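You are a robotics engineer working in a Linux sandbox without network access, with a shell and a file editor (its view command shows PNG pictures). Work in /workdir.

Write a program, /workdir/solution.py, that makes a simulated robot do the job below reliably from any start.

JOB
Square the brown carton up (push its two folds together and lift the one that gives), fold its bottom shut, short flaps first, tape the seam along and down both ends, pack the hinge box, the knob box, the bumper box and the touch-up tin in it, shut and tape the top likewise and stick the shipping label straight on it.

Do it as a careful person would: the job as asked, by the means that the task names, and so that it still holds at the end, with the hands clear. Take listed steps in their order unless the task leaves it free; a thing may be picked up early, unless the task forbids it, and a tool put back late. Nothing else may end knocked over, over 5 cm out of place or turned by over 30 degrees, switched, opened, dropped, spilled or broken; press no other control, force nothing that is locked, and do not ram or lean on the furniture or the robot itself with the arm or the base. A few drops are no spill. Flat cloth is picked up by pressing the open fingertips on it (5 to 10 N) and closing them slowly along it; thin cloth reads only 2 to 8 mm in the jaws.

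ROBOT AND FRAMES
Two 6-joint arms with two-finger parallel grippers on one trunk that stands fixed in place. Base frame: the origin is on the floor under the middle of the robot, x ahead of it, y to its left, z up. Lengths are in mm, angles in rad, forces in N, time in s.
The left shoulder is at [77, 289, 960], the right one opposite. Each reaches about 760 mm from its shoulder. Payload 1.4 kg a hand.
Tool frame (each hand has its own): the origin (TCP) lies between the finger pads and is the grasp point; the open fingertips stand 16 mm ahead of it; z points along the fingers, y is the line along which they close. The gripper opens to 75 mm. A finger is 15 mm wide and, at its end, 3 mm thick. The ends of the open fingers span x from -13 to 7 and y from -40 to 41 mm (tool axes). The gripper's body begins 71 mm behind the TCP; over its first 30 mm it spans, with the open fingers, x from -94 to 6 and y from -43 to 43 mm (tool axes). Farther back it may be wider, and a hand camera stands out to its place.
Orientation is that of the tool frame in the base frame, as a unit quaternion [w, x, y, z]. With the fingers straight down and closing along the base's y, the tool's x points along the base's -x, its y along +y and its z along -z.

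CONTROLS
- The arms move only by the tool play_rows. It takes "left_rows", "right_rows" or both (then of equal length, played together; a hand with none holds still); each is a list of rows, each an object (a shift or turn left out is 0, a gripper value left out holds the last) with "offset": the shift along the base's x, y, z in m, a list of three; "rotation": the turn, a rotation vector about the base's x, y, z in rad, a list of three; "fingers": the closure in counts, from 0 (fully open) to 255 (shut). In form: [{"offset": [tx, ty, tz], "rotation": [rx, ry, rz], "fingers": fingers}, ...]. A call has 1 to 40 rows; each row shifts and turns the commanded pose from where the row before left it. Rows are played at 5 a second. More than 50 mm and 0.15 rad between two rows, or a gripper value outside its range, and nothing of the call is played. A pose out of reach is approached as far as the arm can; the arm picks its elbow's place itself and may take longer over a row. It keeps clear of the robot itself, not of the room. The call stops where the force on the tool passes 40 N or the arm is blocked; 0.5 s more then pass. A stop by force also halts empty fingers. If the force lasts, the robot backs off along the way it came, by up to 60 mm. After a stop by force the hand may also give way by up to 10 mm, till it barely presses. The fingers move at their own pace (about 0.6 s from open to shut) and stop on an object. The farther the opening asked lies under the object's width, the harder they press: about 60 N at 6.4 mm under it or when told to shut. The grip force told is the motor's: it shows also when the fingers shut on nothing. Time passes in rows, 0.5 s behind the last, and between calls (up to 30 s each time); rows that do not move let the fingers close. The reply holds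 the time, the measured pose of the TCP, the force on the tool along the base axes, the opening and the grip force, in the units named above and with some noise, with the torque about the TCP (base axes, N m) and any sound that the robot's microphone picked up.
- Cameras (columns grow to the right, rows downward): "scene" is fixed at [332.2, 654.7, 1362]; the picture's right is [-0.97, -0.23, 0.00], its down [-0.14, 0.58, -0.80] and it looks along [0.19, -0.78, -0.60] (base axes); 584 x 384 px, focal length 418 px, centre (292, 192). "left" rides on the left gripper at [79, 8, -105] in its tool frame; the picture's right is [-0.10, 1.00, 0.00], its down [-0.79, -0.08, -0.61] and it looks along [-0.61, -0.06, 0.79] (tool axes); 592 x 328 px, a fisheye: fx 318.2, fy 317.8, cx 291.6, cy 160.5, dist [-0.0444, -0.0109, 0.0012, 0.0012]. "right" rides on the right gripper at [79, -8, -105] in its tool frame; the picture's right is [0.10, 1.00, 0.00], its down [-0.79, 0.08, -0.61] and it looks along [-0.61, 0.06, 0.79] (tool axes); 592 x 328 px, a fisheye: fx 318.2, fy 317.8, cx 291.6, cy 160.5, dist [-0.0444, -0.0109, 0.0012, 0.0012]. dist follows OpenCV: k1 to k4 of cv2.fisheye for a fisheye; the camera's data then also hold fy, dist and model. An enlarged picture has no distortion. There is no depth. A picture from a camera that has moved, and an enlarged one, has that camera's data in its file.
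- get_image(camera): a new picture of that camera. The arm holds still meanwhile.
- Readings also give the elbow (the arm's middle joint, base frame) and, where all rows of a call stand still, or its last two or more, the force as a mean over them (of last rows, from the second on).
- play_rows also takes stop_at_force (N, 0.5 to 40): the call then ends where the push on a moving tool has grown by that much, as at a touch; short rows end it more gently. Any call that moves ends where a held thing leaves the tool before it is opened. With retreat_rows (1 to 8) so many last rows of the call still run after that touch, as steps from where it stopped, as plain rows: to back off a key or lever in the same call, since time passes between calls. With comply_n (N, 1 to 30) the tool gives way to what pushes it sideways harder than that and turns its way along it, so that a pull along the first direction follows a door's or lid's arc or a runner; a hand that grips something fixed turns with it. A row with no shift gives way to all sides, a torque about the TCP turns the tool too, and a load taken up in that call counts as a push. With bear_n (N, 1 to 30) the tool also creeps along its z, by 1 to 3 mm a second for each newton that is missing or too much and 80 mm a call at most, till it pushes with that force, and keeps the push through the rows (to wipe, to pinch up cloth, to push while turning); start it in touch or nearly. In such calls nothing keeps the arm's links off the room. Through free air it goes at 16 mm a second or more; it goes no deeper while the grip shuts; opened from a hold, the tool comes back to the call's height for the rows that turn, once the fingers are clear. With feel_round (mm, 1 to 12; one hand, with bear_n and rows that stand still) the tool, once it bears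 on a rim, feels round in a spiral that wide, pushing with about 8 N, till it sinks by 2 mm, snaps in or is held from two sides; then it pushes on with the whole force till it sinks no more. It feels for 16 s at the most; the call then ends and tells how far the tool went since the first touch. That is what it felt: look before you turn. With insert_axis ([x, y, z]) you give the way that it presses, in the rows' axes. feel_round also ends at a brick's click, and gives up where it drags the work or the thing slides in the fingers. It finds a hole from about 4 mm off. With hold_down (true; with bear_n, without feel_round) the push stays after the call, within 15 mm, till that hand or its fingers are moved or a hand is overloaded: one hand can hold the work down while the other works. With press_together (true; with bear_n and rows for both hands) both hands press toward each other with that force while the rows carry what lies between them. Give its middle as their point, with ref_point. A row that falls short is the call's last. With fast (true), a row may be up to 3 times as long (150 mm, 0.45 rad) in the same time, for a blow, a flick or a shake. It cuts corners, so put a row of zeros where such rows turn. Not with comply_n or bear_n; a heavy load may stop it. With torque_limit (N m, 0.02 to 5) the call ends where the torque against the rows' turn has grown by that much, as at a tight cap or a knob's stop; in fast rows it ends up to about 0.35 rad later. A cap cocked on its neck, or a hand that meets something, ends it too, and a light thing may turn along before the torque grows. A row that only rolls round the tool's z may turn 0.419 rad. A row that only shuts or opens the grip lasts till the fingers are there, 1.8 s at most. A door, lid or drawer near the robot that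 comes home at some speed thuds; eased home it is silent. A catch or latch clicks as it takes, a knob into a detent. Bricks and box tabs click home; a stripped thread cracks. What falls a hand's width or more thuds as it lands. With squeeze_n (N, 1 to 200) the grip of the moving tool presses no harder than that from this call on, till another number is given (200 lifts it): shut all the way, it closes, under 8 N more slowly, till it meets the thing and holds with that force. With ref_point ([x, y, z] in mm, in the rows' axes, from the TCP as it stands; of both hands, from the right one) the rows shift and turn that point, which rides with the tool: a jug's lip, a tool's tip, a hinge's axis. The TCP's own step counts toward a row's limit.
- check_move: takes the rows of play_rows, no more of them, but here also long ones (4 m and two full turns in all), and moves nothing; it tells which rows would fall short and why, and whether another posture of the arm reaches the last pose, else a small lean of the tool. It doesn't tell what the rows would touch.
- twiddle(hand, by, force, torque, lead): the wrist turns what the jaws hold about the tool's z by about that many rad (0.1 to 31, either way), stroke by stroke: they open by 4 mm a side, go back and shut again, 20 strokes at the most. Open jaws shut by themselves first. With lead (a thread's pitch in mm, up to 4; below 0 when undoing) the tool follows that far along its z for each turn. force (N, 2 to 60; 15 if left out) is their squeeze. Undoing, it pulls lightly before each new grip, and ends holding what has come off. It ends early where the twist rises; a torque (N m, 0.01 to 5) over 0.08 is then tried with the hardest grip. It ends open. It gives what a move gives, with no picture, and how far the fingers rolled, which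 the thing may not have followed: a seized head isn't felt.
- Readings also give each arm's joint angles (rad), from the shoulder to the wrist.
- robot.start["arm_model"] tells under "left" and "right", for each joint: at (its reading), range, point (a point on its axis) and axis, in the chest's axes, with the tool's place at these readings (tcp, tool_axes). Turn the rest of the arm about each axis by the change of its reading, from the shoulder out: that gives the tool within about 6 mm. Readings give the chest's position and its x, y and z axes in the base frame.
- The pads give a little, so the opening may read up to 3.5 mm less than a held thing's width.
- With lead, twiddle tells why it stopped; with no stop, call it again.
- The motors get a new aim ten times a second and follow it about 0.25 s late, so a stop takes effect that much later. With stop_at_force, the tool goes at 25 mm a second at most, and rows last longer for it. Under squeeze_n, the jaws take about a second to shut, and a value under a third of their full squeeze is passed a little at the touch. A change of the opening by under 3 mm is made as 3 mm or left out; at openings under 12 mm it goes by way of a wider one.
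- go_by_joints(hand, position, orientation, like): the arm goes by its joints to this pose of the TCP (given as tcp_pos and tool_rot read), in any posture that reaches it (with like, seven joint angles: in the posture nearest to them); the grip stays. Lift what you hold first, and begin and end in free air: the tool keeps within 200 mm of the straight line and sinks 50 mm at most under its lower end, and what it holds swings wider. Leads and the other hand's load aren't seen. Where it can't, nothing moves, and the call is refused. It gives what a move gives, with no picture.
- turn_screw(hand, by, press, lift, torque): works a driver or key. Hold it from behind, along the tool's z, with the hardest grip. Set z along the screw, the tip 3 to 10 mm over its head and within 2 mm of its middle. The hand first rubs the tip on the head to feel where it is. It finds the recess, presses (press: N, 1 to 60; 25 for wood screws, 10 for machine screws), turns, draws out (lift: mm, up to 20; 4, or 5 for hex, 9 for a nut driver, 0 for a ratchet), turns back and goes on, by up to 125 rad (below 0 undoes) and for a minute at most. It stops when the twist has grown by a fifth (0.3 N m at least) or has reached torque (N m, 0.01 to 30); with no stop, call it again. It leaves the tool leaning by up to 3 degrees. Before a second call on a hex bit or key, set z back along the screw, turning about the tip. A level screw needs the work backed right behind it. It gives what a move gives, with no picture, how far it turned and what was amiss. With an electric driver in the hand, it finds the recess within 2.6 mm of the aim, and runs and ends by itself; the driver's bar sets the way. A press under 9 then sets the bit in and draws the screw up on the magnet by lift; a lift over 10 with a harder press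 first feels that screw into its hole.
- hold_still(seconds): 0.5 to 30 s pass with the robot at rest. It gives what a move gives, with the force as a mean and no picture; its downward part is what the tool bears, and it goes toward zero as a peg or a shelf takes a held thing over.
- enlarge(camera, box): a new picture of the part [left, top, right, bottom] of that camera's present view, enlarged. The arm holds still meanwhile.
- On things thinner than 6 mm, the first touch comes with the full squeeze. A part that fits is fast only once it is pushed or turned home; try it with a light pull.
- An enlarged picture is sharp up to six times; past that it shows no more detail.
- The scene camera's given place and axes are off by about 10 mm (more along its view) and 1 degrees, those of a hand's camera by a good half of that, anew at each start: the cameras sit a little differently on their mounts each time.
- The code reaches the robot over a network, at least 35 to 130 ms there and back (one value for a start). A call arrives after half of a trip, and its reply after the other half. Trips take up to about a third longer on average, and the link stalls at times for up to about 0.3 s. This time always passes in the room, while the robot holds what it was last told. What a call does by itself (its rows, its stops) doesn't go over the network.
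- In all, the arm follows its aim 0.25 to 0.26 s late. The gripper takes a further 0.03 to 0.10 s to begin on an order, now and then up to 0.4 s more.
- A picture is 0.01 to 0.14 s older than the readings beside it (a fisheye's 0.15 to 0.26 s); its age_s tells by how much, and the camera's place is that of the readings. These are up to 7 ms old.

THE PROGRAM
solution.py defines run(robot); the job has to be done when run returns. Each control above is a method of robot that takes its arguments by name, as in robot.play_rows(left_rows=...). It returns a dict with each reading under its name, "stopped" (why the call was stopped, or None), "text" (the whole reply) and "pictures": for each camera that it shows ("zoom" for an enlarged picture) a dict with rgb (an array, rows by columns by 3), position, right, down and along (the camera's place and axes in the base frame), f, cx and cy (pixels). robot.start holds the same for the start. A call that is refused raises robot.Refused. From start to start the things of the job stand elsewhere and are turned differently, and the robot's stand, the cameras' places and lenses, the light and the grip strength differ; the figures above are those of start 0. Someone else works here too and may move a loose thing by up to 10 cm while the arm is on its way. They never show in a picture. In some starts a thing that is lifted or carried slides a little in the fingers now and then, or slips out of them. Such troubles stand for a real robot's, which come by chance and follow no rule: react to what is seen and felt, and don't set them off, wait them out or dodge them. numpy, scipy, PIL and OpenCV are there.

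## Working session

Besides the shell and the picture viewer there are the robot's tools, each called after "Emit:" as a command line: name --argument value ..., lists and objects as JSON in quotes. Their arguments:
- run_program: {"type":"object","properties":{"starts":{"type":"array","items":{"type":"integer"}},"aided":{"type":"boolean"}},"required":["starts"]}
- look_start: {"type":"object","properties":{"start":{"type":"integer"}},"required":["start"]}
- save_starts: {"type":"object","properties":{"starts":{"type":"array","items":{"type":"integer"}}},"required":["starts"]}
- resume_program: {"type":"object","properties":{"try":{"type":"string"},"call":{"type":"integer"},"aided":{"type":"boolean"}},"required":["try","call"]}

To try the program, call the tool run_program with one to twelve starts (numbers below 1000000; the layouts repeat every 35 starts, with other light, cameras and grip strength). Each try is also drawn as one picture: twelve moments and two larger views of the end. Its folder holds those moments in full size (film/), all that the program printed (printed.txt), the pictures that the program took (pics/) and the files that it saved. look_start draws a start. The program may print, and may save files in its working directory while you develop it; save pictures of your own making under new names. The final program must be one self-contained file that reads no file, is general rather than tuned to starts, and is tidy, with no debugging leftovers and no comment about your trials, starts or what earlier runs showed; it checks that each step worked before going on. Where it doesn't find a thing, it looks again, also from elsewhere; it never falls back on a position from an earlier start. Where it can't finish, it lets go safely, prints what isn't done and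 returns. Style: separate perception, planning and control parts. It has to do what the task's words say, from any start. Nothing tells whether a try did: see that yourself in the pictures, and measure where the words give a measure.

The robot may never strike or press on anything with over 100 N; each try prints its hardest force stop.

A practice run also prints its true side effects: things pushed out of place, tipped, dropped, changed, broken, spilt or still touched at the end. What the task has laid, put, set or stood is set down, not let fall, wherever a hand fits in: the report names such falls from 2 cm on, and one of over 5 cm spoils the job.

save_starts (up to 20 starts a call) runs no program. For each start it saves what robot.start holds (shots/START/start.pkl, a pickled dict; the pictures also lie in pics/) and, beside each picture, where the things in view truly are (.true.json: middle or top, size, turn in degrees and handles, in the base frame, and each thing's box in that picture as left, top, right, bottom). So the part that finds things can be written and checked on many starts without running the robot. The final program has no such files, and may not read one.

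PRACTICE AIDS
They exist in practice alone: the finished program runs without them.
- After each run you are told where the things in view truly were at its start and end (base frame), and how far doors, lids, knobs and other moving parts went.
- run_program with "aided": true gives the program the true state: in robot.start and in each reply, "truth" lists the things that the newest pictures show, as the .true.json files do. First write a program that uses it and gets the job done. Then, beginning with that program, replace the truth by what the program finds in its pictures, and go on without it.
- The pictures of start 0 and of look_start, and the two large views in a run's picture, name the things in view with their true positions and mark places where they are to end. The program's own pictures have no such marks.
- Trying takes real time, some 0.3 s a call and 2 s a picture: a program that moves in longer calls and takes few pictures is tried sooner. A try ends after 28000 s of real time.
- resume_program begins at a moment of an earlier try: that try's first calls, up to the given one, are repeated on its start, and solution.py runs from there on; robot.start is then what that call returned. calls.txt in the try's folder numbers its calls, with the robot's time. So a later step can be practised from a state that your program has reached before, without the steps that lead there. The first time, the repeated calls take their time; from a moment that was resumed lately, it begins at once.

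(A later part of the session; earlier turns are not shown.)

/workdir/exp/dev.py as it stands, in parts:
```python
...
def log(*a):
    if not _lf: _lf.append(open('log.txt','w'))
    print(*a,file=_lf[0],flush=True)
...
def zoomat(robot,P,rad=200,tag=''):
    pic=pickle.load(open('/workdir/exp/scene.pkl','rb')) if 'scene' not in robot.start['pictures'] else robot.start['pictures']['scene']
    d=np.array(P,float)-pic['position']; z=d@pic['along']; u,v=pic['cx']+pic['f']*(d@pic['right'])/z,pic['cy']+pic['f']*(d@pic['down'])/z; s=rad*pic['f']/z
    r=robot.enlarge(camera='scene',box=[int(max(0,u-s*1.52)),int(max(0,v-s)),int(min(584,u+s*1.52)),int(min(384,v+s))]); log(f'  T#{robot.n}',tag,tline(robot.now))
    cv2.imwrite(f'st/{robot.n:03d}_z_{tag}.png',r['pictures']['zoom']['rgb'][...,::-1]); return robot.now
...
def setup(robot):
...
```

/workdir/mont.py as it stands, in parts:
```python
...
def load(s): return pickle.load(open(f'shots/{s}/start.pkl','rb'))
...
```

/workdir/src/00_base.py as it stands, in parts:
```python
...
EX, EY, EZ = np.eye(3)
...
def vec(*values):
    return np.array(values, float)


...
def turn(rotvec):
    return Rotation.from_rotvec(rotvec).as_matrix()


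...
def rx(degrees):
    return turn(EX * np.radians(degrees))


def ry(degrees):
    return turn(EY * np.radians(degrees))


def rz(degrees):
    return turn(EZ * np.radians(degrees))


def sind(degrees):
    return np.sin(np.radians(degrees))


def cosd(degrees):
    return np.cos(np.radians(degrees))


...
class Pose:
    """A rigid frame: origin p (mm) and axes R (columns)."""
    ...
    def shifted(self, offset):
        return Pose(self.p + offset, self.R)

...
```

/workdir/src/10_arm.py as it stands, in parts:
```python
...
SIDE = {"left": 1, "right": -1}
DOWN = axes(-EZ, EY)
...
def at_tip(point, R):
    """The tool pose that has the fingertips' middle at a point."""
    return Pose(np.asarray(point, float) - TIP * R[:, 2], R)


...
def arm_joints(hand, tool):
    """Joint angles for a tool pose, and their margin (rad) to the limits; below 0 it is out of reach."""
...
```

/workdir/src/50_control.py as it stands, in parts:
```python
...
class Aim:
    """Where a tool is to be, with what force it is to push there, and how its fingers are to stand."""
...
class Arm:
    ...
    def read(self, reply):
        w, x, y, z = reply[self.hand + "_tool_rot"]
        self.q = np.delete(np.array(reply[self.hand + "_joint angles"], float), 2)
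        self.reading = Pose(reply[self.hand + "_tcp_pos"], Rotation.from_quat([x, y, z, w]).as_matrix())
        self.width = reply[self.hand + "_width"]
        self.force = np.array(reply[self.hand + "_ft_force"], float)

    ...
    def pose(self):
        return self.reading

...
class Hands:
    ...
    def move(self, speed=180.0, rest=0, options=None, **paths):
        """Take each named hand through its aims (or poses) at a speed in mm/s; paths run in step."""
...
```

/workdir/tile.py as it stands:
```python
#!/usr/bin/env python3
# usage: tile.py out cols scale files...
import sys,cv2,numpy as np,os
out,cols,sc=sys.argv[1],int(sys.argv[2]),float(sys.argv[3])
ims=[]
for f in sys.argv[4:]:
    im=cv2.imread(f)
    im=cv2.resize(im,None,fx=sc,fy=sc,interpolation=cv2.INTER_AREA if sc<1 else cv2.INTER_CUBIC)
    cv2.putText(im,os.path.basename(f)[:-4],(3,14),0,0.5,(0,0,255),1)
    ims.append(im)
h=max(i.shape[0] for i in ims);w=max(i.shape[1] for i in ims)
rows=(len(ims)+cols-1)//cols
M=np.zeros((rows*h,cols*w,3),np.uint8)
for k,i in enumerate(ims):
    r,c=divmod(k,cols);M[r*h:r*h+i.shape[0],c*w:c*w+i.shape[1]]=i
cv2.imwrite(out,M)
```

View /workdir/start0/pics/000_scene.png

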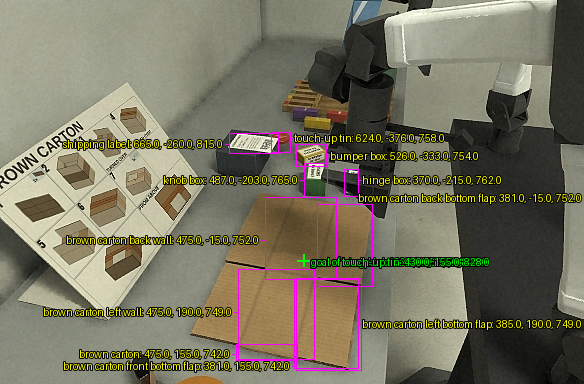

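```bash
cd /workdir && python3 -c "
import json,glob
seen=set()
for f in sorted(glob.glob('shots/8/pics/*.true.json')):
    d=json.load(open(f))
    d=d if isinstance(d,list) else d.get('things',d)
    for t in d:
        if t['name'] in seen: continue
        seen.add(t['name']); t.pop('box',None); print(t)
"; cat runs/013_start8/log.txt | grep -v '^#' | cut -c1-200 | head -50
```

```text
{'name': 'brown carton', 'centre': [425.0, 155.0, 742.0], 'size': [240.0, 101.0, 4.0], 'yaw': -90.0, 'tilt': 0, 'foot_top_z': [740.0, 743.0]}
{'name': 'hinge box', 'centre': [325.0, -199.0, 762.0], 'size': [85.0, 52.0, 45.0], 'yaw': -158.0, 'tilt': 0, 'foot_top_z': [740.0, 785.0]}
{'name': 'brown carton inside', 'top': [380.0, 155.0, 828.0], 'size': [228.0, 158.0], 'yaw': -90.0}
{'name': 'knob box', 'centre': [343.0, -383.0, 765.0], 'size': [75.0, 52.0, 50.0], 'yaw': -12.0, 'tilt': 0, 'foot_top_z': [740.0, 790.0]}
{'name': 'bumper box', 'centre': [368.0, -297.0, 754.0], 'size': [70.0, 45.0, 28.0], 'yaw': 104.0, 'tilt': 0, 'foot_top_z': [740.0, 768.0]}
{'name': 'touch-up tin', 'centre': [454.0, -314.0, 758.0], 'size': [54.0, 54.0, 36.0], 'yaw': -143.0, 'tilt': 0, 'foot_top_z': [740.0, 776.0]}
{'name': 'shipping label', 'centre': [615.0, -260.0, 815.0], 'size': [76.0, 114.0, 0.0], 'yaw': -90.0, 'tilt': 0, 'foot_top_z': [814.0, 816.0]}
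{'name': 'brown carton front bottom flap', 'centre': [331.0, 155.0, 742.0], 'handles': [[296.0, 194.0, 742.0]], 'moves': 'turns', 'axis': [0.0, 1.0, 0.0], 'pivot': [374.0, 155.0, 742.0], 'now': 0.0, 'shut_open': [90.0, 0.0]}
{'name': 'brown carton left bottom flap', 'centre': [335.0, 190.0, 749.0], 'handles': [[300.0, 163.0, 750.0]], 'moves': 'turns', 'axis': [0.0, -1.0, 0.03], 'pivot': [378.0, 190.0, 749.0], 'now': 0.0, 'shut_open': [90.0, 0.0]}
{'name': 'brown carton back bottom flap', 'centre': [331.0, -15.0, 752.0], 'handles': [[296.0, -54.0, 752.0]], 'moves': 'turns', 'axis': [0.0, -1.0, 0.0], 'pivot': [374.0, -15.0, 752.0], 'now': 0.0, 'shut_open': [90.0, 0.0]}
{'name': 'brown carton left wall', 'centre': [425.0, 190.0, 749.0], 'moves': 'turns', 'axis': [-1.0, 0.0, 0.0], 'pivot': [425.0, 105.0, 750.0], 'now': 2.0, 'shut_open': [90.0, 0.0]}
{'name': 'brown carton back wall', 'centre': [425.0, -15.0, 752.0], 'moves': 'turns', 'axis': [-1.0, 0.0, 0.0], 'pivot': [425.0, -135.0, 750.0], 'now': 178.0, 'shut_open': [90.0, 0.0]}
{'name': 'brown carton front top flap', 'centre': [519.0, 155.0, 742.0], 'handles': [[554.0, 155.0, 742.0]], 'moves': 'turns', 'axis': [0.0, -1.0, 0.0], 'pivot': [476.0, 155.0, 742.0], 'now': 0.0, 'shut_open': [90.0, 0.0]}
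{'name': 'brown carton left top flap', 'centre': [515.0, 190.0, 749.0], 'handles': [[550.0, 190.0, 749.0]], 'moves': 'turns', 'axis': [0.0, 1.0, -0.03], 'pivot': [472.0, 190.0, 749.0], 'now': 0.0, 'shut_open': [90.0, 0.0]}
{'name': 'brown carton back top flap', 'centre': [519.0, -15.0, 752.0], 'handles': [[554.0, -15.0, 752.0]], 'moves': 'turns', 'axis': [0.0, 1.0, 0.0], 'pivot': [476.0, -15.0, 752.0], 'now': 0.0, 'shut_open': [90.0, 0.0]}
{'name': 'red tape gun', 'centre': [444.0, 402.0, 769.0], 'size': [307.0, 125.0, 58.0], 'yaw': 5.0, 'tilt': 0, 'foot_top_z': [740.0, 798.0], 'handles': [[352.0, 377.0, 769.0]]}
  T#17  BBF=0 FBF=0 LBF=0 RBF=-0 BTF=0 FTF=0 LTF=0 BW=127 LW=53 C=[433.0, 88.0, 742.0] yaw -89.0 tilt 0
   up 60 BBF=0 FBF=0 LBF=0 RBF=-0 BTF=0 FTF=0 LTF=0 BW=120 LW=60 C=[434.0, 88.0, 742.0] yaw -89.0 tilt 0
   up 65 BBF=0 FBF=0 LBF=0 RBF=-0 BTF=0 FTF=0 LTF=0 BW=115 LW=65 C=[434.0, 88.0, 742.0] yaw -89.0 tilt 0
   up 70 BBF=0 FBF=0 LBF=0 RBF=-0 BTF=0 FTF=0 LTF=0 BW=109 LW=71 C=[434.0, 88.0, 742.0] yaw -89.0 tilt 0
   up 75 BBF=0 FBF=0 LBF=0 RBF=-0 BTF=0 FTF=0 LTF=0 BW=103 LW=77 C=[434.0, 88.0, 742.0] yaw -89.0 tilt 0
  T#22  BBF=0 FBF=0 LBF=0 RBF=-0 BTF=0 FTF=0 LTF=0 BW=103 LW=77 C=[434.0, 88.0, 742.0] yaw -89.0 tilt 0
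   dn 67.5 BBF=0 FBF=0 LBF=0 RBF=-0 BTF=0 FTF=0 LTF=0 BW=109 LW=71 C=[434.0, 88.0, 742.0] yaw -89.0 tilt 0
   dn 60.0 BBF=0 FBF=0 LBF=0 RBF=-0 BTF=0 FTF=0 LTF=0 BW=117 LW=63 C=[434.0, 88.0, 742.0] yaw -89.0 tilt 0
   dn 52.5 BBF=0 FBF=0 LBF=0 RBF=-0 BTF=0 FTF=0 LTF=0 BW=126 LW=54 C=[434.0, 89.0, 742.0] yaw -89.0 tilt 0
   dn 45.0 BBF=0 FBF=0 LBF=0 RBF=-0 BTF=0 FTF=0 LTF=0 BW=135 LW=45 C=[434.0, 89.0, 742.0] yaw -89.0 tilt 0
   dn 37.5 BBF=0 FBF=0 LBF=0 RBF=-0 BTF=0 FTF=0 LTF=0 BW=144 LW=36 C=[434.0, 89.0, 742.0] yaw -89.0 tilt 0
   dn 30.0 BBF=0 FBF=0 LBF=0 RBF=-0 BTF=0 FTF=0 LTF=0 BW=153 LW=27 C=[434.0, 89.0, 742.0] yaw -89.0 tilt 0
   up 35.0 BBF=0 FBF=0 LBF=0 RBF=-0 BTF=0 FTF=0 LTF=0 BW=147 LW=33 C=[434.0, 89.0, 742.0] yaw -89.0 tilt 0
   up 40.0 BBF=0 FBF=0 LBF=0 RBF=-0 BTF=0 FTF=0 LTF=0 BW=143 LW=37 C=[434.0, 89.0, 742.0] yaw -89.0 tilt 0
   up 45.0 BBF=0 FBF=0 LBF=0 RBF=-0 BTF=0 FTF=0 LTF=0 BW=138 LW=42 C=[434.0, 89.0, 742.0] yaw -89.0 tilt 0
   up 50.0 BBF=0 FBF=0 LBF=0 RBF=-0 BTF=0 FTF=0 LTF=0 BW=133 LW=47 C=[434.0, 89.0, 742.0] yaw -89.0 tilt 0
   up 55.0 BBF=0 FBF=0 LBF=0 RBF=-0 BTF=0 FTF=0 LTF=0 BW=127 LW=53 C=[434.0, 89.0, 742.0] yaw -89.0 tilt 0
   up 60.0 BBF=0 FBF=0 LBF=0 RBF=-0 BTF=0 FTF=0 LTF=0 BW=121 LW=59 C=[434.0, 89.0, 742.0] yaw -89.0 tilt 0
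   up 65.0 BBF=0 FBF=0 LBF=0 RBF=-0 BTF=0 FTF=0 LTF=0 BW=116 LW=64 C=[434.0, 89.0, 742.0] yaw -89.0 tilt 0
   up 70.0 BBF=0 FBF=0 LBF=0 RBF=-0 BTF=0 FTF=0 LTF=0 BW=110 LW=70 C=[434.0, 89.0, 742.0] yaw -89.0 tilt 0
   up 75.0 BBF=0 FBF=0 LBF=0 RBF=-0 BTF=0 FTF=0 LTF=0 BW=103 LW=77 C=[434.0, 88.0, 743.0] yaw -89.0 tilt 0
   up 80.0 BBF=0 FBF=0 LBF=0 RBF=-0 BTF=0 FTF=0 LTF=0 BW=99 LW=81 C=[434.0, 88.0, 743.0] yaw -89.0 tilt 0
   up 85.0 BBF=0 FBF=0 LBF=0 RBF=-0 BTF=0 FTF=0 LTF=0 BW=93 LW=87 C=[434.0, 88.0, 743.0] yaw -89.0 tilt 1
   up 90.0 BBF=0 FBF=0 LBF=0 RBF=-0 BTF=0 FTF=0 LTF=0 BW=88 LW=92 C=[434.0, 88.0, 743.0] yaw -89.0 tilt 1
  T#41  BBF=0 FBF=0 LBF=0 RBF=-0 FTF=0 LTF=0 RTF=-0 BW=88 LW=92 C=[434.0, 88.0, 743.0] yaw -89.0 tilt 1
   dn 82.5 BBF=0 FBF=0 LBF=0 RBF=-0 FTF=0 LTF=0 RTF=-0 BW=93 LW=87 C=[434.0, 88.0, 743.0] yaw -89.0 tilt 1
   dn 75.0 BBF=0 FBF=0 LBF=0 RBF=-0 FTF=0 LTF=0 RTF=-0 BW=101 LW=79 C=[434.0, 88.0, 743.0] yaw -89.0 tilt 0
   dn 67.5 BBF=0 FBF=0 LBF=0 RBF=-0 FTF=0 LTF=0 RTF=-0 BW=108 LW=72 C=[434.0, 88.0, 742.0] yaw -89.0 tilt 0
   dn 60.0 BBF=0 FBF=0 LBF=0 RBF=-0 FTF=0 LTF=0 RTF=-0 BW=117 LW=63 C=[434.0, 89.0, 742.0] yaw -89.0 tilt 0
   dn 52.5 BBF=0 FBF=0 LBF=0 RBF=-0 FTF=0 LTF=0 RTF=-0 BW=126 LW=54 C=[434.0, 89.0, 742.0] yaw -89.0 tilt 0
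   dn 45.0 BBF=0 FBF=0 LBF=0 RBF=-0 FTF=0 LTF=0 RTF=-0 BW=134 LW=46 C=[434.0, 89.0, 742.0] yaw -89.0 tilt 0
   dn 37.5 BBF=0 FBF=0 LBF=0 RBF=-0 FTF=0 LTF=0 RTF=-0 BW=144 LW=36 C=[434.0, 89.0, 742.0] yaw -89.0 tilt 0
   dn 30.0 BBF=0 FBF=0 LBF=0 RBF=-0 FTF=0 LTF=0 RTF=-0 BW=152 LW=28 C=[434.0, 89.0, 742.0] yaw -89.0 tilt 0
   up 35.0 BBF=0 FBF=0 LBF=0 RBF=-0 FTF=0 LTF=0 RTF=-0 BW=146 LW=34 C=[434.0, 89.0, 742.0] yaw -89.0 tilt 0
   up 40.0 BBF=0 FBF=0 LBF=0 RBF=-0 FTF=0 LTF=0 RTF=-0 BW=142 LW=38 C=[434.0, 89.0, 742.0] yaw -89.0 tilt 0
   up 45.0 BBF=0 FBF=0 LBF=0 RBF=-0 FTF=0 LTF=0 RTF=-0 BW=137 LW=43 C=[434.0, 89.0, 742.0] yaw -89.0 tilt 0
   up 50.0 BBF=0 FBF=0 LBF=0 RBF=-0 FTF=0 LTF=0 RTF=-0 BW=132 LW=48 C=[434.0, 89.0, 742.0] yaw -89.0 tilt 0
   up 55.0 BBF=0 FBF=0 LBF=0 RBF=-0 FTF=0 LTF=0 RTF=-0 BW=126 LW=54 C=[434.0, 89.0, 742.0] yaw -89.0 tilt 0
   up 60.0 BBF=0 FBF=0 LBF=0 RBF=-0 FTF=0 LTF=0 RTF=-0 BW=121 LW=59 C=[434.0, 89.0, 742.0] yaw -89.0 tilt 0
   up 65.0 BBF=0 FBF=0 LBF=0 RBF=-0 FTF=0 LTF=0 RTF=-0 BW=116 LW=64 C=[434.0, 89.0, 742.0] yaw -89.0 tilt 0
   up 70.0 BBF=0 FBF=0 LBF=0 RBF=-0 FTF=0 LTF=0 RTF=-0 BW=110 LW=70 C=[434.0, 89.0, 742.0] yaw -89.0 tilt 0
   up 75.0 BBF=0 FBF=0 LBF=0 RBF=-0 FTF=0 LTF=0 RTF=-0 BW=103 LW=77 C=[434.0, 89.0, 743.0] yaw -89.0 tilt 0
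   up 80.0 BBF=0 FBF=0 LBF=0 RBF=-0 FTF=0 LTF=0 RTF=-0 BW=99 LW=81 C=[434.0, 89.0, 743.0] yaw -89.0 tilt 0
   up 85.0 BBF=0 FBF=0 LBF=0 RBF=-0 FTF=0 LTF=0 RTF=-0 BW=93 LW=87 C=[434.0, 88.0, 743.0] yaw -89.0 tilt 1
   up 90.0 BBF=0 FBF=0 LBF=0 RBF=-0 FTF=0 LTF=0 RTF=-0 BW=89 LW=91 C=[434.0, 88.0, 743.0] yaw -89.0 tilt 1
   up 95.0 BBF=0 FBF=0 LBF=0 RBF=-0 FTF=0 LTF=0 RTF=-0 BW=84 LW=96 C=[434.0, 88.0, 743.0] yaw -89.0 tilt 1
   up 100.0 BBF=0 FBF=0 LBF=0 RBF=-0 FTF=0 LTF=0 RTF=-0 BW=80 LW=100 C=[434.0, 88.0, 743.0] yaw -89.0 tilt 1
   up 105.0 BBF=0 FBF=0 LBF=0 RBF=-0 FTF=0 LTF=0 RTF=-0 BW=76 LW=104 C=[434.0, 88.0, 743.0] yaw -89.0 tilt 1
  T#65  BBF=0 FBF=0 LBF=0 RBF=-0 LTF=0 RTF=-0 BW=76 LW=104 RW=104 C=[434.0, 88.0, 743.0] yaw -89.0 tilt 1
   dn 97.5 BBF=0 FBF=0 LBF=0 RBF=-0 LTF=0 RTF=-0 BW=81 LW=99 RW=99 C=[434.0, 88.0, 743.0] yaw -89.0 tilt 1
```

```bash
cd /workdir && ls runs/013_start8 runs/013_start8/st v | head -80
```

```text
runs/013_start8:
calls.txt
film
film.png
log.txt
pics
printed.txt
solution.py
st

runs/013_start8/st:
017_scene_.png
022_z_.png
041_z_.png
065_z_.png
094_z_.png
100.pkl
101.pkl
102.pkl
103.pkl
104.pkl
105.pkl
106.pkl
107.pkl
108.pkl
109.pkl
110.pkl
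111.pkl
112.pkl
113.pkl
114.pkl
115.pkl
116.pkl
117.pkl
118.pkl
119.pkl
120.pkl
121.pkl
122.pkl
123.pkl
124.pkl
125.pkl
126.pkl
127.pkl
128_z_.png
129.pkl
130.pkl
131.pkl
132.pkl
133.pkl
134.pkl
135.pkl
136.pkl
137.pkl
138.pkl
139.pkl
140.pkl
141.pkl
142.pkl
18.pkl
19.pkl
20.pkl
21.pkl
23.pkl
24.pkl
25.pkl
26.pkl
27.pkl
28.pkl
29.pkl
30.pkl
31.pkl
32.pkl
33.pkl
34.pkl
35.pkl
36.pkl
37.pkl
38.pkl
39.pkl
```

```bash
cd /workdir && ./tile.py v/a.png 2 1 runs/013_start8/st/0{22,41,65}_z_.png runs/013_start8/st/128_z_.png; grep -v '^#' runs/013_start8/log.txt | cut -c1-200 | tail -32 | sed 's/BBF.*BW/BW/'
```

```text
   up 65.0 BW=114 LW=66 RW=66 C=[434.0, 89.0, 742.0] yaw -89.0 tilt 0
   up 70.0 BW=109 LW=71 RW=71 C=[434.0, 89.0, 742.0] yaw -89.0 tilt 0
   up 75.0 BW=102 LW=78 RW=78 C=[434.0, 88.0, 743.0] yaw -89.0 tilt 0
   up 80.0 BW=98 LW=82 RW=82 C=[434.0, 88.0, 743.0] yaw -89.0 tilt 0
   up 85.0 BW=92 LW=88 RW=88 C=[434.0, 88.0, 743.0] yaw -89.0 tilt 1
   up 90.0 BW=88 LW=92 RW=92 C=[434.0, 88.0, 743.0] yaw -89.0 tilt 1
   up 95.0 BW=84 LW=96 RW=96 C=[434.0, 88.0, 743.0] yaw -89.0 tilt 1
   up 100.0 BW=80 LW=100 RW=100 C=[434.0, 88.0, 743.0] yaw -89.0 tilt 1
   up 105.0 BW=76 LW=104 RW=104 C=[434.0, 88.0, 743.0] yaw -89.0 tilt 1
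   up 110.0 BW=71 LW=109 RW=109 C=[434.0, 88.0, 743.0] yaw -89.0 tilt 1
   up 115.0 BW=67 LW=113 RW=113 C=[434.0, 88.0, 743.0] yaw -89.0 tilt 1
   up 120.0 BW=63 LW=117 RW=117 C=[434.0, 88.0, 744.0] yaw -89.0 tilt 1
   up 125.0 BW=59 LW=121 RW=121 C=[434.0, 88.0, 744.0] yaw -89.0 tilt 1
   up 130.0 BW=49 LW=131 RW=131 C=[429.0, 67.0, 742.0] yaw -89.0 tilt 0
   up 135.0 BW=45 LW=135 RW=135 C=[429.0, 63.0, 743.0] yaw -89.0 tilt 1
  T#128  BW=45 LW=135 RW=135 C=[429.0, 63.0, 743.0] yaw -89.0 tilt 1
   dn 127.5 BW=48 LW=132 RW=132 C=[429.0, 62.0, 742.0] yaw -89.0 tilt 0
   dn 120.0 BW=54 LW=126 RW=126 C=[430.0, 62.0, 742.0] yaw -89.0 tilt 0
   dn 112.5 BW=60 LW=120 RW=120 C=[430.0, 62.0, 742.0] yaw -89.0 tilt 0
   dn 105.0 BW=66 LW=114 RW=114 C=[430.0, 62.0, 742.0] yaw -89.0 tilt 0
   dn 97.5 BW=73 LW=107 RW=107 C=[430.0, 62.0, 742.0] yaw -89.0 tilt 0
   dn 90.0 BW=79 LW=101 RW=101 C=[430.0, 62.0, 742.0] yaw -89.0 tilt 0
   dn 82.5 BW=84 LW=96 RW=96 C=[430.0, 62.0, 742.0] yaw -89.0 tilt 0
   dn 75.0 BW=90 LW=90 RW=90 C=[430.0, 62.0, 742.0] yaw -89.0 tilt 0
   dn 67.5 BW=96 LW=84 RW=84 C=[430.0, 62.0, 742.0] yaw -89.0 tilt 0
   dn 60.0 BW=102 LW=78 RW=78 C=[430.0, 62.0, 742.0] yaw -89.0 tilt 0
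   dn 52.5 BW=109 LW=71 RW=71 C=[430.0, 62.0, 742.0] yaw -89.0 tilt 0
  STOP 140 stopped in row 2 (right hand): the force on the tool passed its limit at 40 N (the readings are from after the stop); the commanded pose is now the measured one
  TEXT 140 stopped in row 2 (right hand): the force on the tool passed its limit at 40 N (the readings are from after the stop); the commanded pose is now the measured one
   dn 45.0 BW=130 LW=50 RW=50 C=[432.0, 89.0, 743.0] yaw -90.0 tilt 0
   dn 37.5 BW=139 LW=41 RW=41 C=[432.0, 90.0, 743.0] yaw -90.0 tilt 0
   dn 30.0 BW=150 LW=30 RW=30 C=[432.0, 90.0, 743.0] yaw -90.0 tilt 0
```

View /workdir/v/a.png

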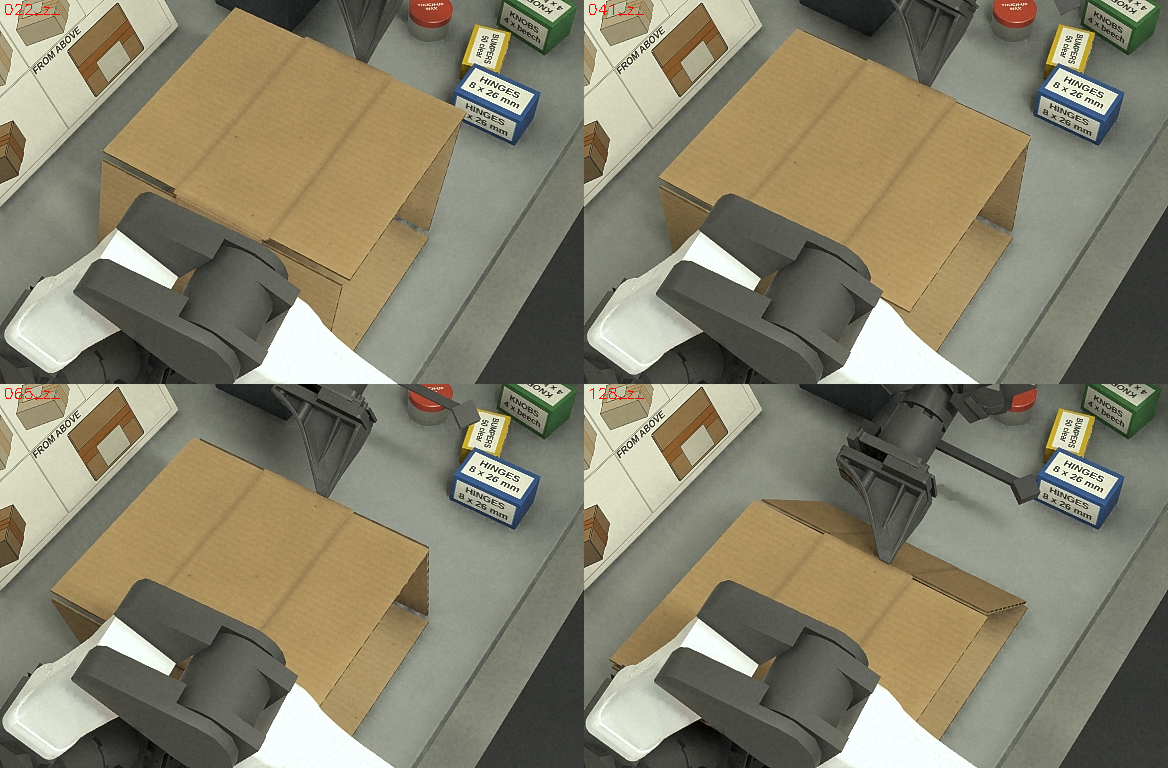

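```bash
cd /workdir && ls v runs/00[2-7]*/pics/*.png runs/00[2-7]*/*.png | grep -v film | head -70 | tr '\n' ' '
```

```text
runs/002_start1/pics/000_left.png runs/002_start1/pics/000_right.png runs/002_start1/pics/000_scene.png runs/004_start9/pics/000_left.png runs/004_start9/pics/000_right.png runs/004_start9/pics/000_scene.png runs/004_start9/pics/001_zoom.png runs/004_start9/pics/002_zoom.png runs/004_start9/pics/003_zoom.png runs/004_start9/pics/004_zoom.png runs/004_start9/pics/005_zoom.png runs/004_start9/pics/006_zoom.png runs/005_start9/pics/000_left.png runs/005_start9/pics/000_right.png runs/005_start9/pics/000_scene.png runs/005_start9/pics/002_left.png runs/005_start9/pics/003_scene.png runs/005_start9/pics/008_left.png runs/005_start9/pics/010_left.png runs/005_start9/pics/013_left.png runs/005_start9/pics/015_scene.png runs/005_start9/pics/016_right.png runs/006_start9/pics/000_left.png runs/006_start9/pics/000_right.png runs/006_start9/pics/000_scene.png runs/006_start9/pics/002_zoom.png runs/006_start9/pics/003_zoom.png runs/006_start9/pics/006_zoom.png runs/006_start9/pics/007_zoom.png runs/006_start9/pics/009_zoom.png runs/006_start9/pics/010_zoom.png runs/006_start9/pics/052_left.png runs/006_start9/pics/053_zoom.png runs/006_start9/pics/057_left.png runs/006_start9/pics/058_zoom.png runs/007_start34/pics/000_left.png runs/007_start34/pics/000_right.png runs/007_start34/pics/000_scene.png runs/007_start34/pics/003_scene.png runs/007_start34/pics/005_scene.png runs/007_start34/pics/007_scene.png runs/007_start34/pics/009_scene.png runs/007_start34/pics/011_scene.png runs/007_start34/pics/013_scene.png runs/007_start34/pics/015_scene.png runs/007_start34/pics/017_scene.png runs/007_start34/pics/019_scene.png runs/007_start34/pics/021_scene.png runs/007_start34/pics/023_scene.png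 runs/007_start34/pics/025_scene.png runs/007_start34/pics/027_scene.png runs/007_start34/pics/030_scene.png  v: a.png m0.png m1.png m2.png 
```

```bash
cd /workdir && ./tile.py v/a.png 2 1 runs/004_start9/pics/00[1-3]_zoom.png runs/005_start9/pics/002_left.png runs/005_start9/pics/008_left.png runs/005_start9/pics/010_left.png
```

```text
(no output)
```

View /workdir/v/a.png

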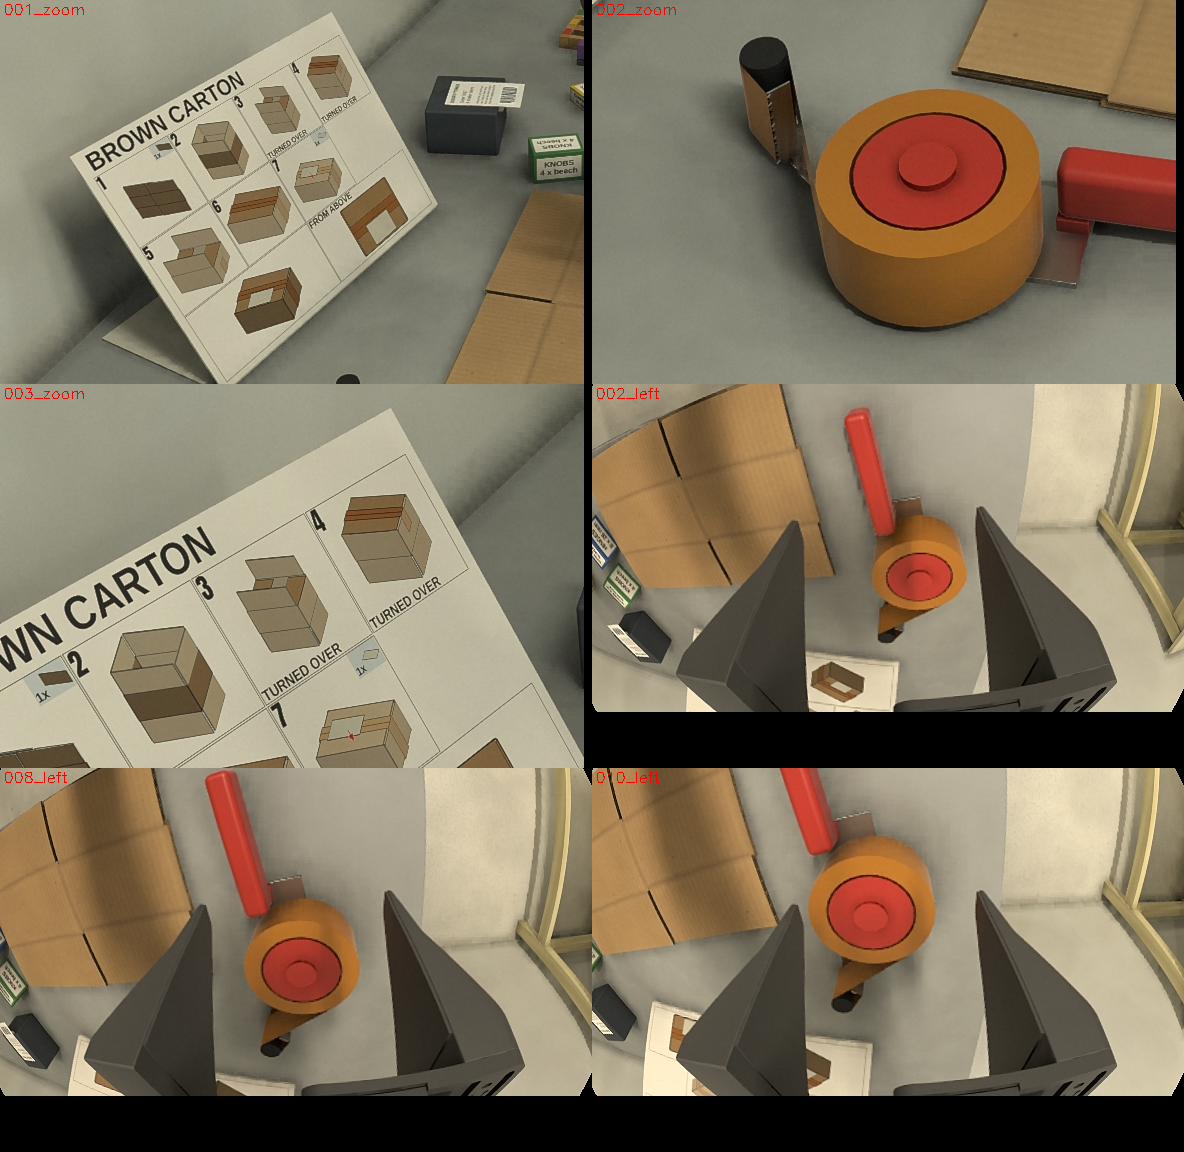

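```bash
cd /workdir && cat > exp/m.py <<'E'
import glob
for f in sorted(glob.glob('/workdir/src/[0-5]*.py')): exec(open(f).read())
np.set_printoptions(linewidth=200,suppress=True,precision=2)
E
cat > exp/s1.py <<'E'
exec(open('/workdir/exp/m.py').read())
ROL=vec(140,-50,0)
def gun_at(P,d,psi,eps=0):
    gx=-(cosd(psi)*d+sind(psi)*EZ); gy=-sind(psi)*d+cosd(psi)*EZ
    R=turn(d*np.radians(eps))@np.column_stack([gx,gy,np.cross(gx,gy)]); return Pose(P-R@ROL,R)
res=[]
for tau in (-30,-15,0,15,30,45,60):
  T=Pose((-60,-16,-5),ry(-tau)@DOWN)
  pick=min(arm_joints('left',Pose(p,rz(8))@T)[1] for p in ((394,400,769),(470,455,769)))
  best=[]
  for az in range(0,360,15):
    d=rz(az)[:,0]
    for cx in range(300,601,50):
      for cy in range(-100,301,50):
        m=9
        for top in (926,845):
          for s,h,psi in ((-133,-50,100),(-133,10,80),(0,13,45),(133,10,20),(133,-50,-10)):
            m=min(m,arm_joints('left',gun_at(vec(cx,cy,top+h)+s*d,d,psi)@T)[1])
            if m<-0.6: break
        best.append((round(m,2),az,cx,cy))
  best.sort(reverse=True); print(tau,round(pick,2),[tuple(map(float,b)) for b in best[:4]])
E
time python3 exp/s1.py
```

```text
-30 -0.17 [(-0.6, 75.0, 500.0, 100.0), (-0.6, 60.0, 450.0, -50.0), (-0.61, 315.0, 300.0, 150.0), (-0.61, 90.0, 500.0, 250.0)]
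-15 0.38 [(-0.6, 120.0, 600.0, 100.0), (-0.6, 0.0, 400.0, 250.0), (-0.61, 345.0, 300.0, 100.0), (-0.61, 330.0, 350.0, 150.0)]
0 0.76 [(-0.61, 345.0, 450.0, 100.0), (-0.61, 345.0, 450.0, 50.0), (-0.61, 345.0, 400.0, 250.0), (-0.61, 330.0, 350.0, 200.0)]
15 0.69 [(-0.17, 120.0, 300.0, 250.0), (-0.3, 135.0, 300.0, 300.0), (-0.31, 150.0, 400.0, 300.0), (-0.36, 135.0, 350.0, 250.0)]
30 0.42 [(-0.12, 120.0, 350.0, 200.0), (-0.15, 135.0, 350.0, 300.0), (-0.25, 105.0, 300.0, 150.0), (-0.29, 105.0, 300.0, 200.0)]
45 0.18 [(-0.29, 90.0, 300.0, 50.0), (-0.3, 135.0, 400.0, 300.0), (-0.31, 105.0, 350.0, 100.0), (-0.32, 120.0, 350.0, 200.0)]
60 -0.11 [(-0.38, 120.0, 400.0, 200.0), (-0.39, 135.0, 400.0, 300.0), (-0.39, 105.0, 350.0, 100.0), (-0.39, 90.0, 300.0, 50.0)]
real	0m2.778s
user	0m2.821s
sys	0m0.072s
```

```bash
cd /workdir && sed -i 's/T=Pose((-60,-16,-5),ry(-tau)@DOWN)/T=Pose((-45,-16,-5),ry(-tau)@rz(180)@DOWN)/; s/best\[:4\]/best[:7]/' exp/s1.py && python3 exp/s1.py | sed 's/\.0,/,/g;s/\.0)/)/g'
```

```text
-30 -0.99 [(0.14, 60, 600, -100), (0.1, 60, 550, -100), (0.09, 60, 600, -50), (0.02, 75, 600, 0), (-0.01, 75, 600, 50), (-0.03, 75, 600, -50), (-0.03, 60, 500, -100)]
-15 -0.97 [(0.33, 60, 550, -100), (0.32, 60, 550, -50), (0.28, 75, 600, 50), (0.24, 75, 600, 0), (0.23, 75, 600, 100), (0.21, 60, 500, -50), (0.21, 60, 500, -100)]
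0 -0.94 [(0.31, 90, 600, 300), (0.31, 75, 600, 100), (0.31, 75, 600, 50), (0.31, 75, 550, 200), (0.31, 75, 500, 250), (0.31, 60, 500, 100), (0.31, 60, 500, 50)]
15 -0.92 [(0.26, 90, 600, 200), (0.26, 60, 500, -50), (0.25, 90, 600, 250), (0.25, 75, 550, 100), (0.25, 60, 500, 0), (0.25, 45, 400, -100), (0.24, 75, 550, 150)]
30 -0.91 [(0.08, 90, 550, 200), (0.07, 75, 550, 100), (0.06, 60, 450, -50), (0.04, 45, 350, -100), (0.03, 75, 500, 100), (0.03, 75, 500, 50), (0.02, 60, 450, 0)]
45 -0.91 [(-0.35, 105, 300, 100), (-0.38, 135, 350, 250), (-0.42, 120, 350, 150), (-0.42, 105, 550, 250), (-0.42, 90, 550, 150), (-0.43, 150, 350, 300), (-0.43, 135, 350, 200)]
60 -0.95 [(-0.42, 135, 350, 250), (-0.45, 150, 350, 300), (-0.46, 105, 300, 100), (-0.47, 120, 300, 150), (-0.49, 120, 300, 200), (-0.52, 150, 350, 250), (-0.52, 135, 300, 250)]
```

```bash
cd /workdir && cat exp/e4.py | head -40; cat exp/kin.py | grep -A14 'def proj'; python3 -c "
import pickle
L=pickle.load(open('runs/011_start9/log.pkl','rb'))
print(len(L),type(L[0]))
def sh(x,d=0):
    if isinstance(x,dict): return {k:sh(v,d+1) for k,v in x.items() if k not in('text',)}
    if isinstance(x,(list,tuple)) and x and isinstance(x[0],(dict,list,tuple)): return [sh(v,d+1) for v in x[:3]]
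    if hasattr(x,'shape') and x.size>9: return x.shape
    return x
print(str(sh(L[1]))[:3000])
"; cat shots/8/pics/000_left.json; head -c 900 shots/8/pics/000_left.true.json
```

```text
def run(robot):
    b=B(robot); rng=np.random.default_rng(1); log=[]
    def rnd(h,small):
        s=SIDE[h]
        for i in range(2000):
            if small: P=b.cp[h]+rng.normal(size=3)*20; R=rv(rng.normal(size=3)*0.1)@b.cR[h]
            else:
                P=np.array([rng.uniform(280,560),rng.uniform(230,430) if s>0 else rng.uniform(-300,0),rng.uniform(880,1050)])
                R=rv([rng.uniform(-0.2,0.9)*-s,rng.uniform(-0.7,0.1),0])@RZ(rng.uniform(-100,30)*s)@DOWN
            if P[2]<870: continue
            ok=all(ik(h,b.cp[h]+(P-b.cp[h])*t,rv(logR(R@b.cR[h].T)*t)@b.cR[h])[1]>0.08 for t in np.linspace(0,1,12))
            if ok: return P,R
    log.append(dict(r=robot.start,cmd={h:(b.cp[h],b.cR[h]) for h in SIDE},pics=robot.start['pictures'],step=0))
    for i in range(60):
        small=i%2; step=[30,5,15,10][i%4]
        r=b.go(left=rnd('left',small),right=rnd('right',small),step=step,rstep=step/250)
        e=dict(r=r,cmd={h:(b.cp[h],b.cR[h]) for h in SIDE},step=step)
        if small:
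            e['r2']=robot.hold_still(seconds=0.5)
            rs=[robot.get_image(camera=c) for c in ('left','right')]
            e['pics']={c:x['pictures'][c] for c,x in zip(('left','right'),rs)}; e['truth']=[x['truth'] for x in rs]
        log.append(e)
    pickle.dump(log,open('log.pkl','wb'))
    print(r.keys())
def proj(pic,P):
    d=np.atleast_2d(P)-pic['position']; x,y,z=d@pic['right'],d@pic['down'],d@pic['along']
    if 'dist' in pic:
        r=np.hypot(x,y)+1e-9; t=np.arctan2(r,z); k=pic['dist']; td=t*(1+k[0]*t**2+k[1]*t**4+k[2]*t**6+k[3]*t**8)
        return np.column_stack([pic['cx']+pic['f']*td*x/r,pic['cy']+pic['fy']*td*y/r])
    return np.column_stack([pic['cx']+pic['f']*x/z,pic['cy']+pic['f']*y/z])
def zoom(robot,cam,pic,P,rad):
    u,v=proj(pic,P)[0]; s=rad*pic['f']/np.linalg.norm(np.array(P)-pic['position']); H,W=pic['rgb'].shape[:2]
    return robot.enlarge(camera=cam,box=[int(max(0,u-s*W/H)),int(max(0,v-s)),int(min(W,u+s*W/H)),int(min(H,v+s))])
def truth(robot,cam='scene',show=True):
    r=robot.get_image(camera=cam); T={t['name'].replace('brown carton ',''):t for t in r['truth']}
    if show:
        print('  T:',' | '.join(f"{n} {t['now']:.0f}" for n,t in T.items() if 'now' in t), [(T[n]['centre'],T[n]['yaw'],T[n]['tilt']) for n in ('brown carton',) if n in T])
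    return T
RX=lambda d: rv([np.radians(d),0,0]); RY=lambda d: rv([0,np.radians(d),0]); RZ=lambda d: rv([0,0,np.radians(d)])
61 <class 'dict'>
{'r': {'stopped': None, 'time_s': 3.4, 'left_tcp_pos': [424.1, 424.6, 900.5], 'left_tool_rot': [0.349, 0.334, 0.832, -0.272], 'left_ft_force': [-5.2, -4.5, -0.4], 'left_moment': [0.05, -0.02, 0.03], 'left_width': 74.9, 'left_grasp_force': 0.2, 'left_joint angles': [-0.606, 0.55, 0.0, 1.569, 1.127, 0.658, -1.421], 'left_elbow': [189.8, 390.1, 1184.9], 'right_tcp_pos': [361.1, -71.3, 926.3], 'right_tool_rot': [0.303, -0.378, 0.874, 0.023], 'right_ft_force': [-3.0, -4.9, -0.6], 'right_moment': [-0.03, 0.14, 0.01], 'right_width': 74.9, 'right_grasp_force': 0.0, 'right_joint angles': [0.726, 0.065, 0.0, 2.054, 0.417, 1.709, -0.134], 'right_elbow': [88.0, -274.9, 1223.0], "left joints allow a turn about the tool's z of": [0.524, -3.665], "right joints allow a turn about the tool's z of": [2.269, -1.92], 'chest position': [0.0, 0.3, 960.1], 'chest axes': [[1.0, 0.0, 0.0], [0.0, 1.0, -0.0001], [0.0, 0.0001, 1.0]], 'truth': [{'name': 'brown carton', 'centre': [413.0, 203.0, 742.0], 'size': [240.0, 101.0, 4.0], 'yaw': -86.0, 'tilt': 0, 'foot_top_z': [740.0, 743.0]}, {'name': 'hinge box', 'centre': [447.0, -140.0, 762.0], 'size': [85.0, 52.0, 45.0], 'yaw': 25.0, 'tilt': 0, 'foot_top_z': [740.0, 785.0]}, {'name': 'brown carton inside', 'top': [368.0, 200.0, 828.0], 'size': [228.0, 158.0], 'yaw': -86.0}], 'pictures': {}}, 'cmd': {'left': (array([423.31005492, 420.09273927, 904.50713416]), array([[-0.51665061,  0.76478404,  0.38493833],
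       [ 0.34937524,  0.59877095, -0.72070125],
       [-0.7816707 , -0.23786282, -0.57655198]])), 'right': (array([372.32488062, -63.47138897, 931.54312098]), array([[-0.49713821, -0.67093717,  0.55017898],
       [-0.64905107,  0.70837477,  0.2773768 ],
       [-0.57583532, -0.21919966, -0.78763266]]))}, 'step': 30}
{"position": [242.6, 93.7, 1067.6], "right": [0.112, 0.9937, -0.0085], "down": [0.7765, -0.0821, 0.6247], "along": [0.62, -0.0766, -0.7808], "f": 318.2, "cx": 291.6, "cy": 160.5, "fy": 317.8, "dist": [-0.0444, -0.0109, 0.0012, 0.0012], "model": "fisheye", "age_s": 0.234}{"time_s": 0.0, "things": [{"name": "brown carton", "centre": [425.0, 155.0, 742.0], "size": [240.0, 101.0, 4.0], "yaw": -90.0, "tilt": 0, "foot_top_z": [740.0, 743.0]}, {"name": "hinge box", "centre": [325.0, -199.0, 762.0], "size": [85.0, 52.0, 45.0], "yaw": -158.0, "tilt": 0, "foot_top_z": [740.0, 785.0], "box": [10, 32, 94, 132]}, {"name": "brown carton inside", "top": [380.0, 155.0, 828.0], "size": [228.0, 158.0], "yaw": -90.0}, {"name": "knob box", "centre": [343.0, -383.0, 765.0], "size": [75.0, 52.0, 50.0], "yaw": -12.0, "tilt": 0, "foot_top_z": [740.0, 790.0], "box": [-34, 89, 14, 154]}, {"name": "bumper box", "centre": [368.0, -297.0, 754.0], "size": [70.0, 45.0, 28.0], "yaw": 104.0, "tilt": 0, "foot_top_z": [740.0, 768.0], "box": [2, 98, 47, 150]}, {"name": "touch-up tin", "centre": [454.0, -314.0, 758.0], "size": [54.0, 54.0, 36.0], "yaw": -143.0, "tilt": 0, "foot_top_z": [74
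```

```bash
cd /workdir && cat > exp/e6.py <<'E'
def run(robot):
    robot,H=setup(robot)
    a=28
    RR=rz(-a)@rx(90)@DOWN; RL=rz(a)@rx(-90)@DOWN
    H.move(left=[at_tip([425,235,770],rx(-56)@DOWN),Aim(at_tip([434,240,872],RL),fingers=50)],speed=100)
    H.move(right=Aim(at_tip([430,-38,890],RR)),speed=60)
    H.move(right=Aim(at_tip([434,-38,872],RR),fingers=50),speed=30)
    zoomat(robot,[430,50,850],250)
    def clamp(B,f):
        return dict(left=Aim(B@at_tip([0,122,0],RL),B.R@vec(0,-f,0)),right=Aim(B@at_tip([0,-122,0],RR),B.R@vec(0,f,0)))
    def path(Bs,f): 
        c=[clamp(B,f) for B in Bs]; return {h:[x[h] for x in c] for h in SIDE}
    H.move(**clamp(Pose([434,88,872]),0),speed=40)
    H.move(**clamp(Pose([434,88,872]),7),speed=40)
    zoomat(robot,[430,50,850],250)
    H.move(**path([Pose([434,70,900]),Pose([434,50,950],ry(25)),Pose([450,40,955],ry(45))],7),speed=80)
    zoomat(robot,[430,50,850],250)
    H.move(**path([Pose([470,40,945],ry(70)),Pose([480,40,905],ry(90))],7),speed=80)
    zoomat(robot,[430,50,850],250)
    H.move(**path([Pose([480,40,872],ry(90))],7),speed=40)
    zoomat(robot,[430,50,850],250)
    H.move(**path([Pose([480,40,872],ry(90))],0),speed=40)
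    H.move(left=H.left.aim.pose.shifted([0,40,0]),right=H.right.aim.pose.shifted([0,-40,0]),speed=40)
    zoomat(robot,[430,50,850],250)
E
./mk e6 013_start8 41
```

```text
(no output)
```

Emit:
resume_program --try "013_start8" --call 41 --aided true

```text
start 8: the program crashed; ended at 45 s after 0 calls; force stops 0; side effects: parcel right is still touched; parcel back is still touched; parcel left is still touched; picture: runs/014_start8/film.png
truly, at the start (base frame, mm): brown carton middle [425.0, 155.0, 742.0], turned -90.0 degrees; hinge box middle [325.0, -199.0, 762.0], turned -158.0 degrees; brown carton inside top [380.0, 155.0, 828.0], turned -90.0 degrees; knob box middle [343.0, -383.0, 765.0], turned -12.0 degrees; bumper box middle [368.0, -297.0, 754.0], turned 104.0 degrees; touch-up tin middle [454.0, -314.0, 758.0], turned -143.0 degrees; shipping label middle [615.0, -260.0, 815.0], turned -90.0 degrees; brown carton front bottom flap middle [331.0, 155.0, 742.0], turned to 0.0 degrees (shut 90.0, open 0.0); brown carton left bottom flap middle [335.0, 190.0, 749.0], turned to 0.0 degrees (shut 90.0, open 0.0); brown carton back bottom flap middle [331.0, -15.0, 752.0], turned to 0.0 degrees (shut 90.0, open 0.0); brown carton left wall middle [425.0, 190.0, 749.0], turned to 2.0 degrees (shut 90.0, open 0.0); brown carton back wall middle [425.0, -15.0, 752.0], turned to 178.0 degrees (shut 90.0, open 0.0); brown carton front top flap middle [519.0, 155.0, 742.0], turned to 0.0 degrees (shut 90.0, open 0.0); brown carton left top flap middle [515.0, 190.0, 749.0], turned to 0.0 degrees (shut 90.0, open 0.0); brown carton back top flap middle [519.0, -15.0, 752.0], turned to 0.0 degrees (shut 90.0, open 0.0); red tape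 gun middle [444.0, 402.0, 769.0], turned 5.0 degrees
truly, at the end (base frame, mm): brown carton middle [434.0, 88.0, 743.0], turned -89.0 degrees; hinge box middle [321.0, -226.0, 762.0], turned -180.0 degrees; brown carton inside top [389.0, 87.0, 830.0], turned -89.0 degrees; knob box middle [343.0, -383.0, 765.0], turned -12.0 degrees; bumper box middle [368.0, -297.0, 754.0], turned 104.0 degrees; touch-up tin middle [454.0, -314.0, 758.0], turned -143.0 degrees; shipping label middle [615.0, -260.0, 815.0], turned -90.0 degrees; brown carton left wall middle [432.0, 212.0, 831.0], turned to 91.7 degrees (shut 90.0, open 0.0); brown carton right wall middle [436.0, -32.0, 829.0], turned to 91.7 degrees (shut 90.0, open 0.0); brown carton left bottom flap middle [342.0, 210.0, 831.0], turned to 0.0 degrees (shut 90.0, open 0.0); brown carton right bottom flap middle [346.0, -34.0, 828.0], turned to -0.0 degrees (shut 90.0, open 0.0); brown carton left top flap middle [522.0, 214.0, 831.0], turned to 0.0 degrees (shut 90.0, open 0.0); brown carton back wall middle [434.0, 92.0, 917.0], turned to 88.3 degrees (shut 90.0, open 0.0); brown carton right top flap middle [526.0, -30.0, 829.0], turned to -0.0 degrees (shut 90.0, open 0.0); brown carton back bottom flap middle [340.0, 90.0, 917.0], turned to 0.0 degrees (shut 90.0, open 0.0); brown carton front bottom flap middle [340.0, 86.0, 743.0], turned to 0.1 degrees (shut 90.0, open 0.0)
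truly, parts that move: brown carton front bottom flap turns from 90 (shut) to 0 (open) degrees: 0 at the start, 0 to 0.1 on the way, 0.1 at the end; brown carton left bottom flap turns from 90 (shut) to 0 (open) degrees: 0 at the start, 0 to 0 on the way, 0 at the end; brown carton back bottom flap turns from 90 (shut) to 0 (open) degrees: 0 at the start, 0 to 0 on the way, 0 at the end; brown carton left wall turns from 90 (shut) to 0 (open) degrees: 2 at the start, 2 to 91.7 on the way, 91.7 at the end; brown carton back wall turns from 90 (shut) to 0 (open) degrees: 178 at the start, 88.3 to 178 on the way, 88.3 at the end; brown carton front top flap turns from 90 (shut) to 0 (open) degrees: 0 at the start, 0 to 0 on the way, 0 at the end; brown carton left top flap turns from 90 (shut) to 0 (open) degrees: 0 at the start, 0 to 0 on the way, 0 at the end; brown carton back top flap turns from 90 (shut) to 0 (open) degrees: 0 at the start, 0 to 0 on the way, 0 at the end
Traceback (most recent call last):
  File "solution.py", line 367, in run
    H.move(left=[at_tip([425,235,770],rx(-56)@DOWN),Aim(at_tip([434,240,872],RL),fingers=50)],speed=100)
    ~~~~~~^^^^^^^^^^^^^^^^^^^^^^^^^^^^^^^^^^^^^^^^^^^^^^^^^^^^^^^^^^^^^^^^^^^^^^^^^^^^^^^^^^^^^^^^^^^^^^
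  File "solution.py", line 273, in move
    return self.play({hand: aims + [aims[-1]] * rest for hand, aims in rows.items()}, options or {})
           ~~~~~~~~~^^^^^^^^^^^^^^^^^^^^^^^^^^^^^^^^^^^^^^^^^^^^^^^^^^^^^^^^^^^^^^^^^^^^^^^^^^^^^^^^
  File "solution.py", line 334, in play
    ok=_play(self,aims,options); r=self.robot
  File "solution.py", line 279, in play
    commands = {hand: self[hand].command_for(aim) for hand, aim in zip(aims, together)}
                      ~~~~~~~~~~~~~~~~~~~~~~^^^^^
  File "solution.py", line 233, in command_for
    raise Failure(f"the {self.hand} hand cannot reach {aim.pose.p.round()}")
<run_path>.Failure: the left hand cannot reach [426. 254. 872.]
```

```bash
cd /workdir && ./last . 3 0.7
```

```text
runs/014_start8/
    commands = {hand: self[hand].command_for(aim) for hand, aim in zip(aims, together)}
                      ~~~~~~~~~~~~~~~~~~~~~~^^^^^
  File "solution.py", line 233, in command_for
    raise Failure(f"the {self.hand} hand cannot reach {aim.pose.p.round()}")
<run_path>.Failure: the left hand cannot reach [426. 254. 872.]grep: runs/014_start8//log.txt: No such file or directory
```

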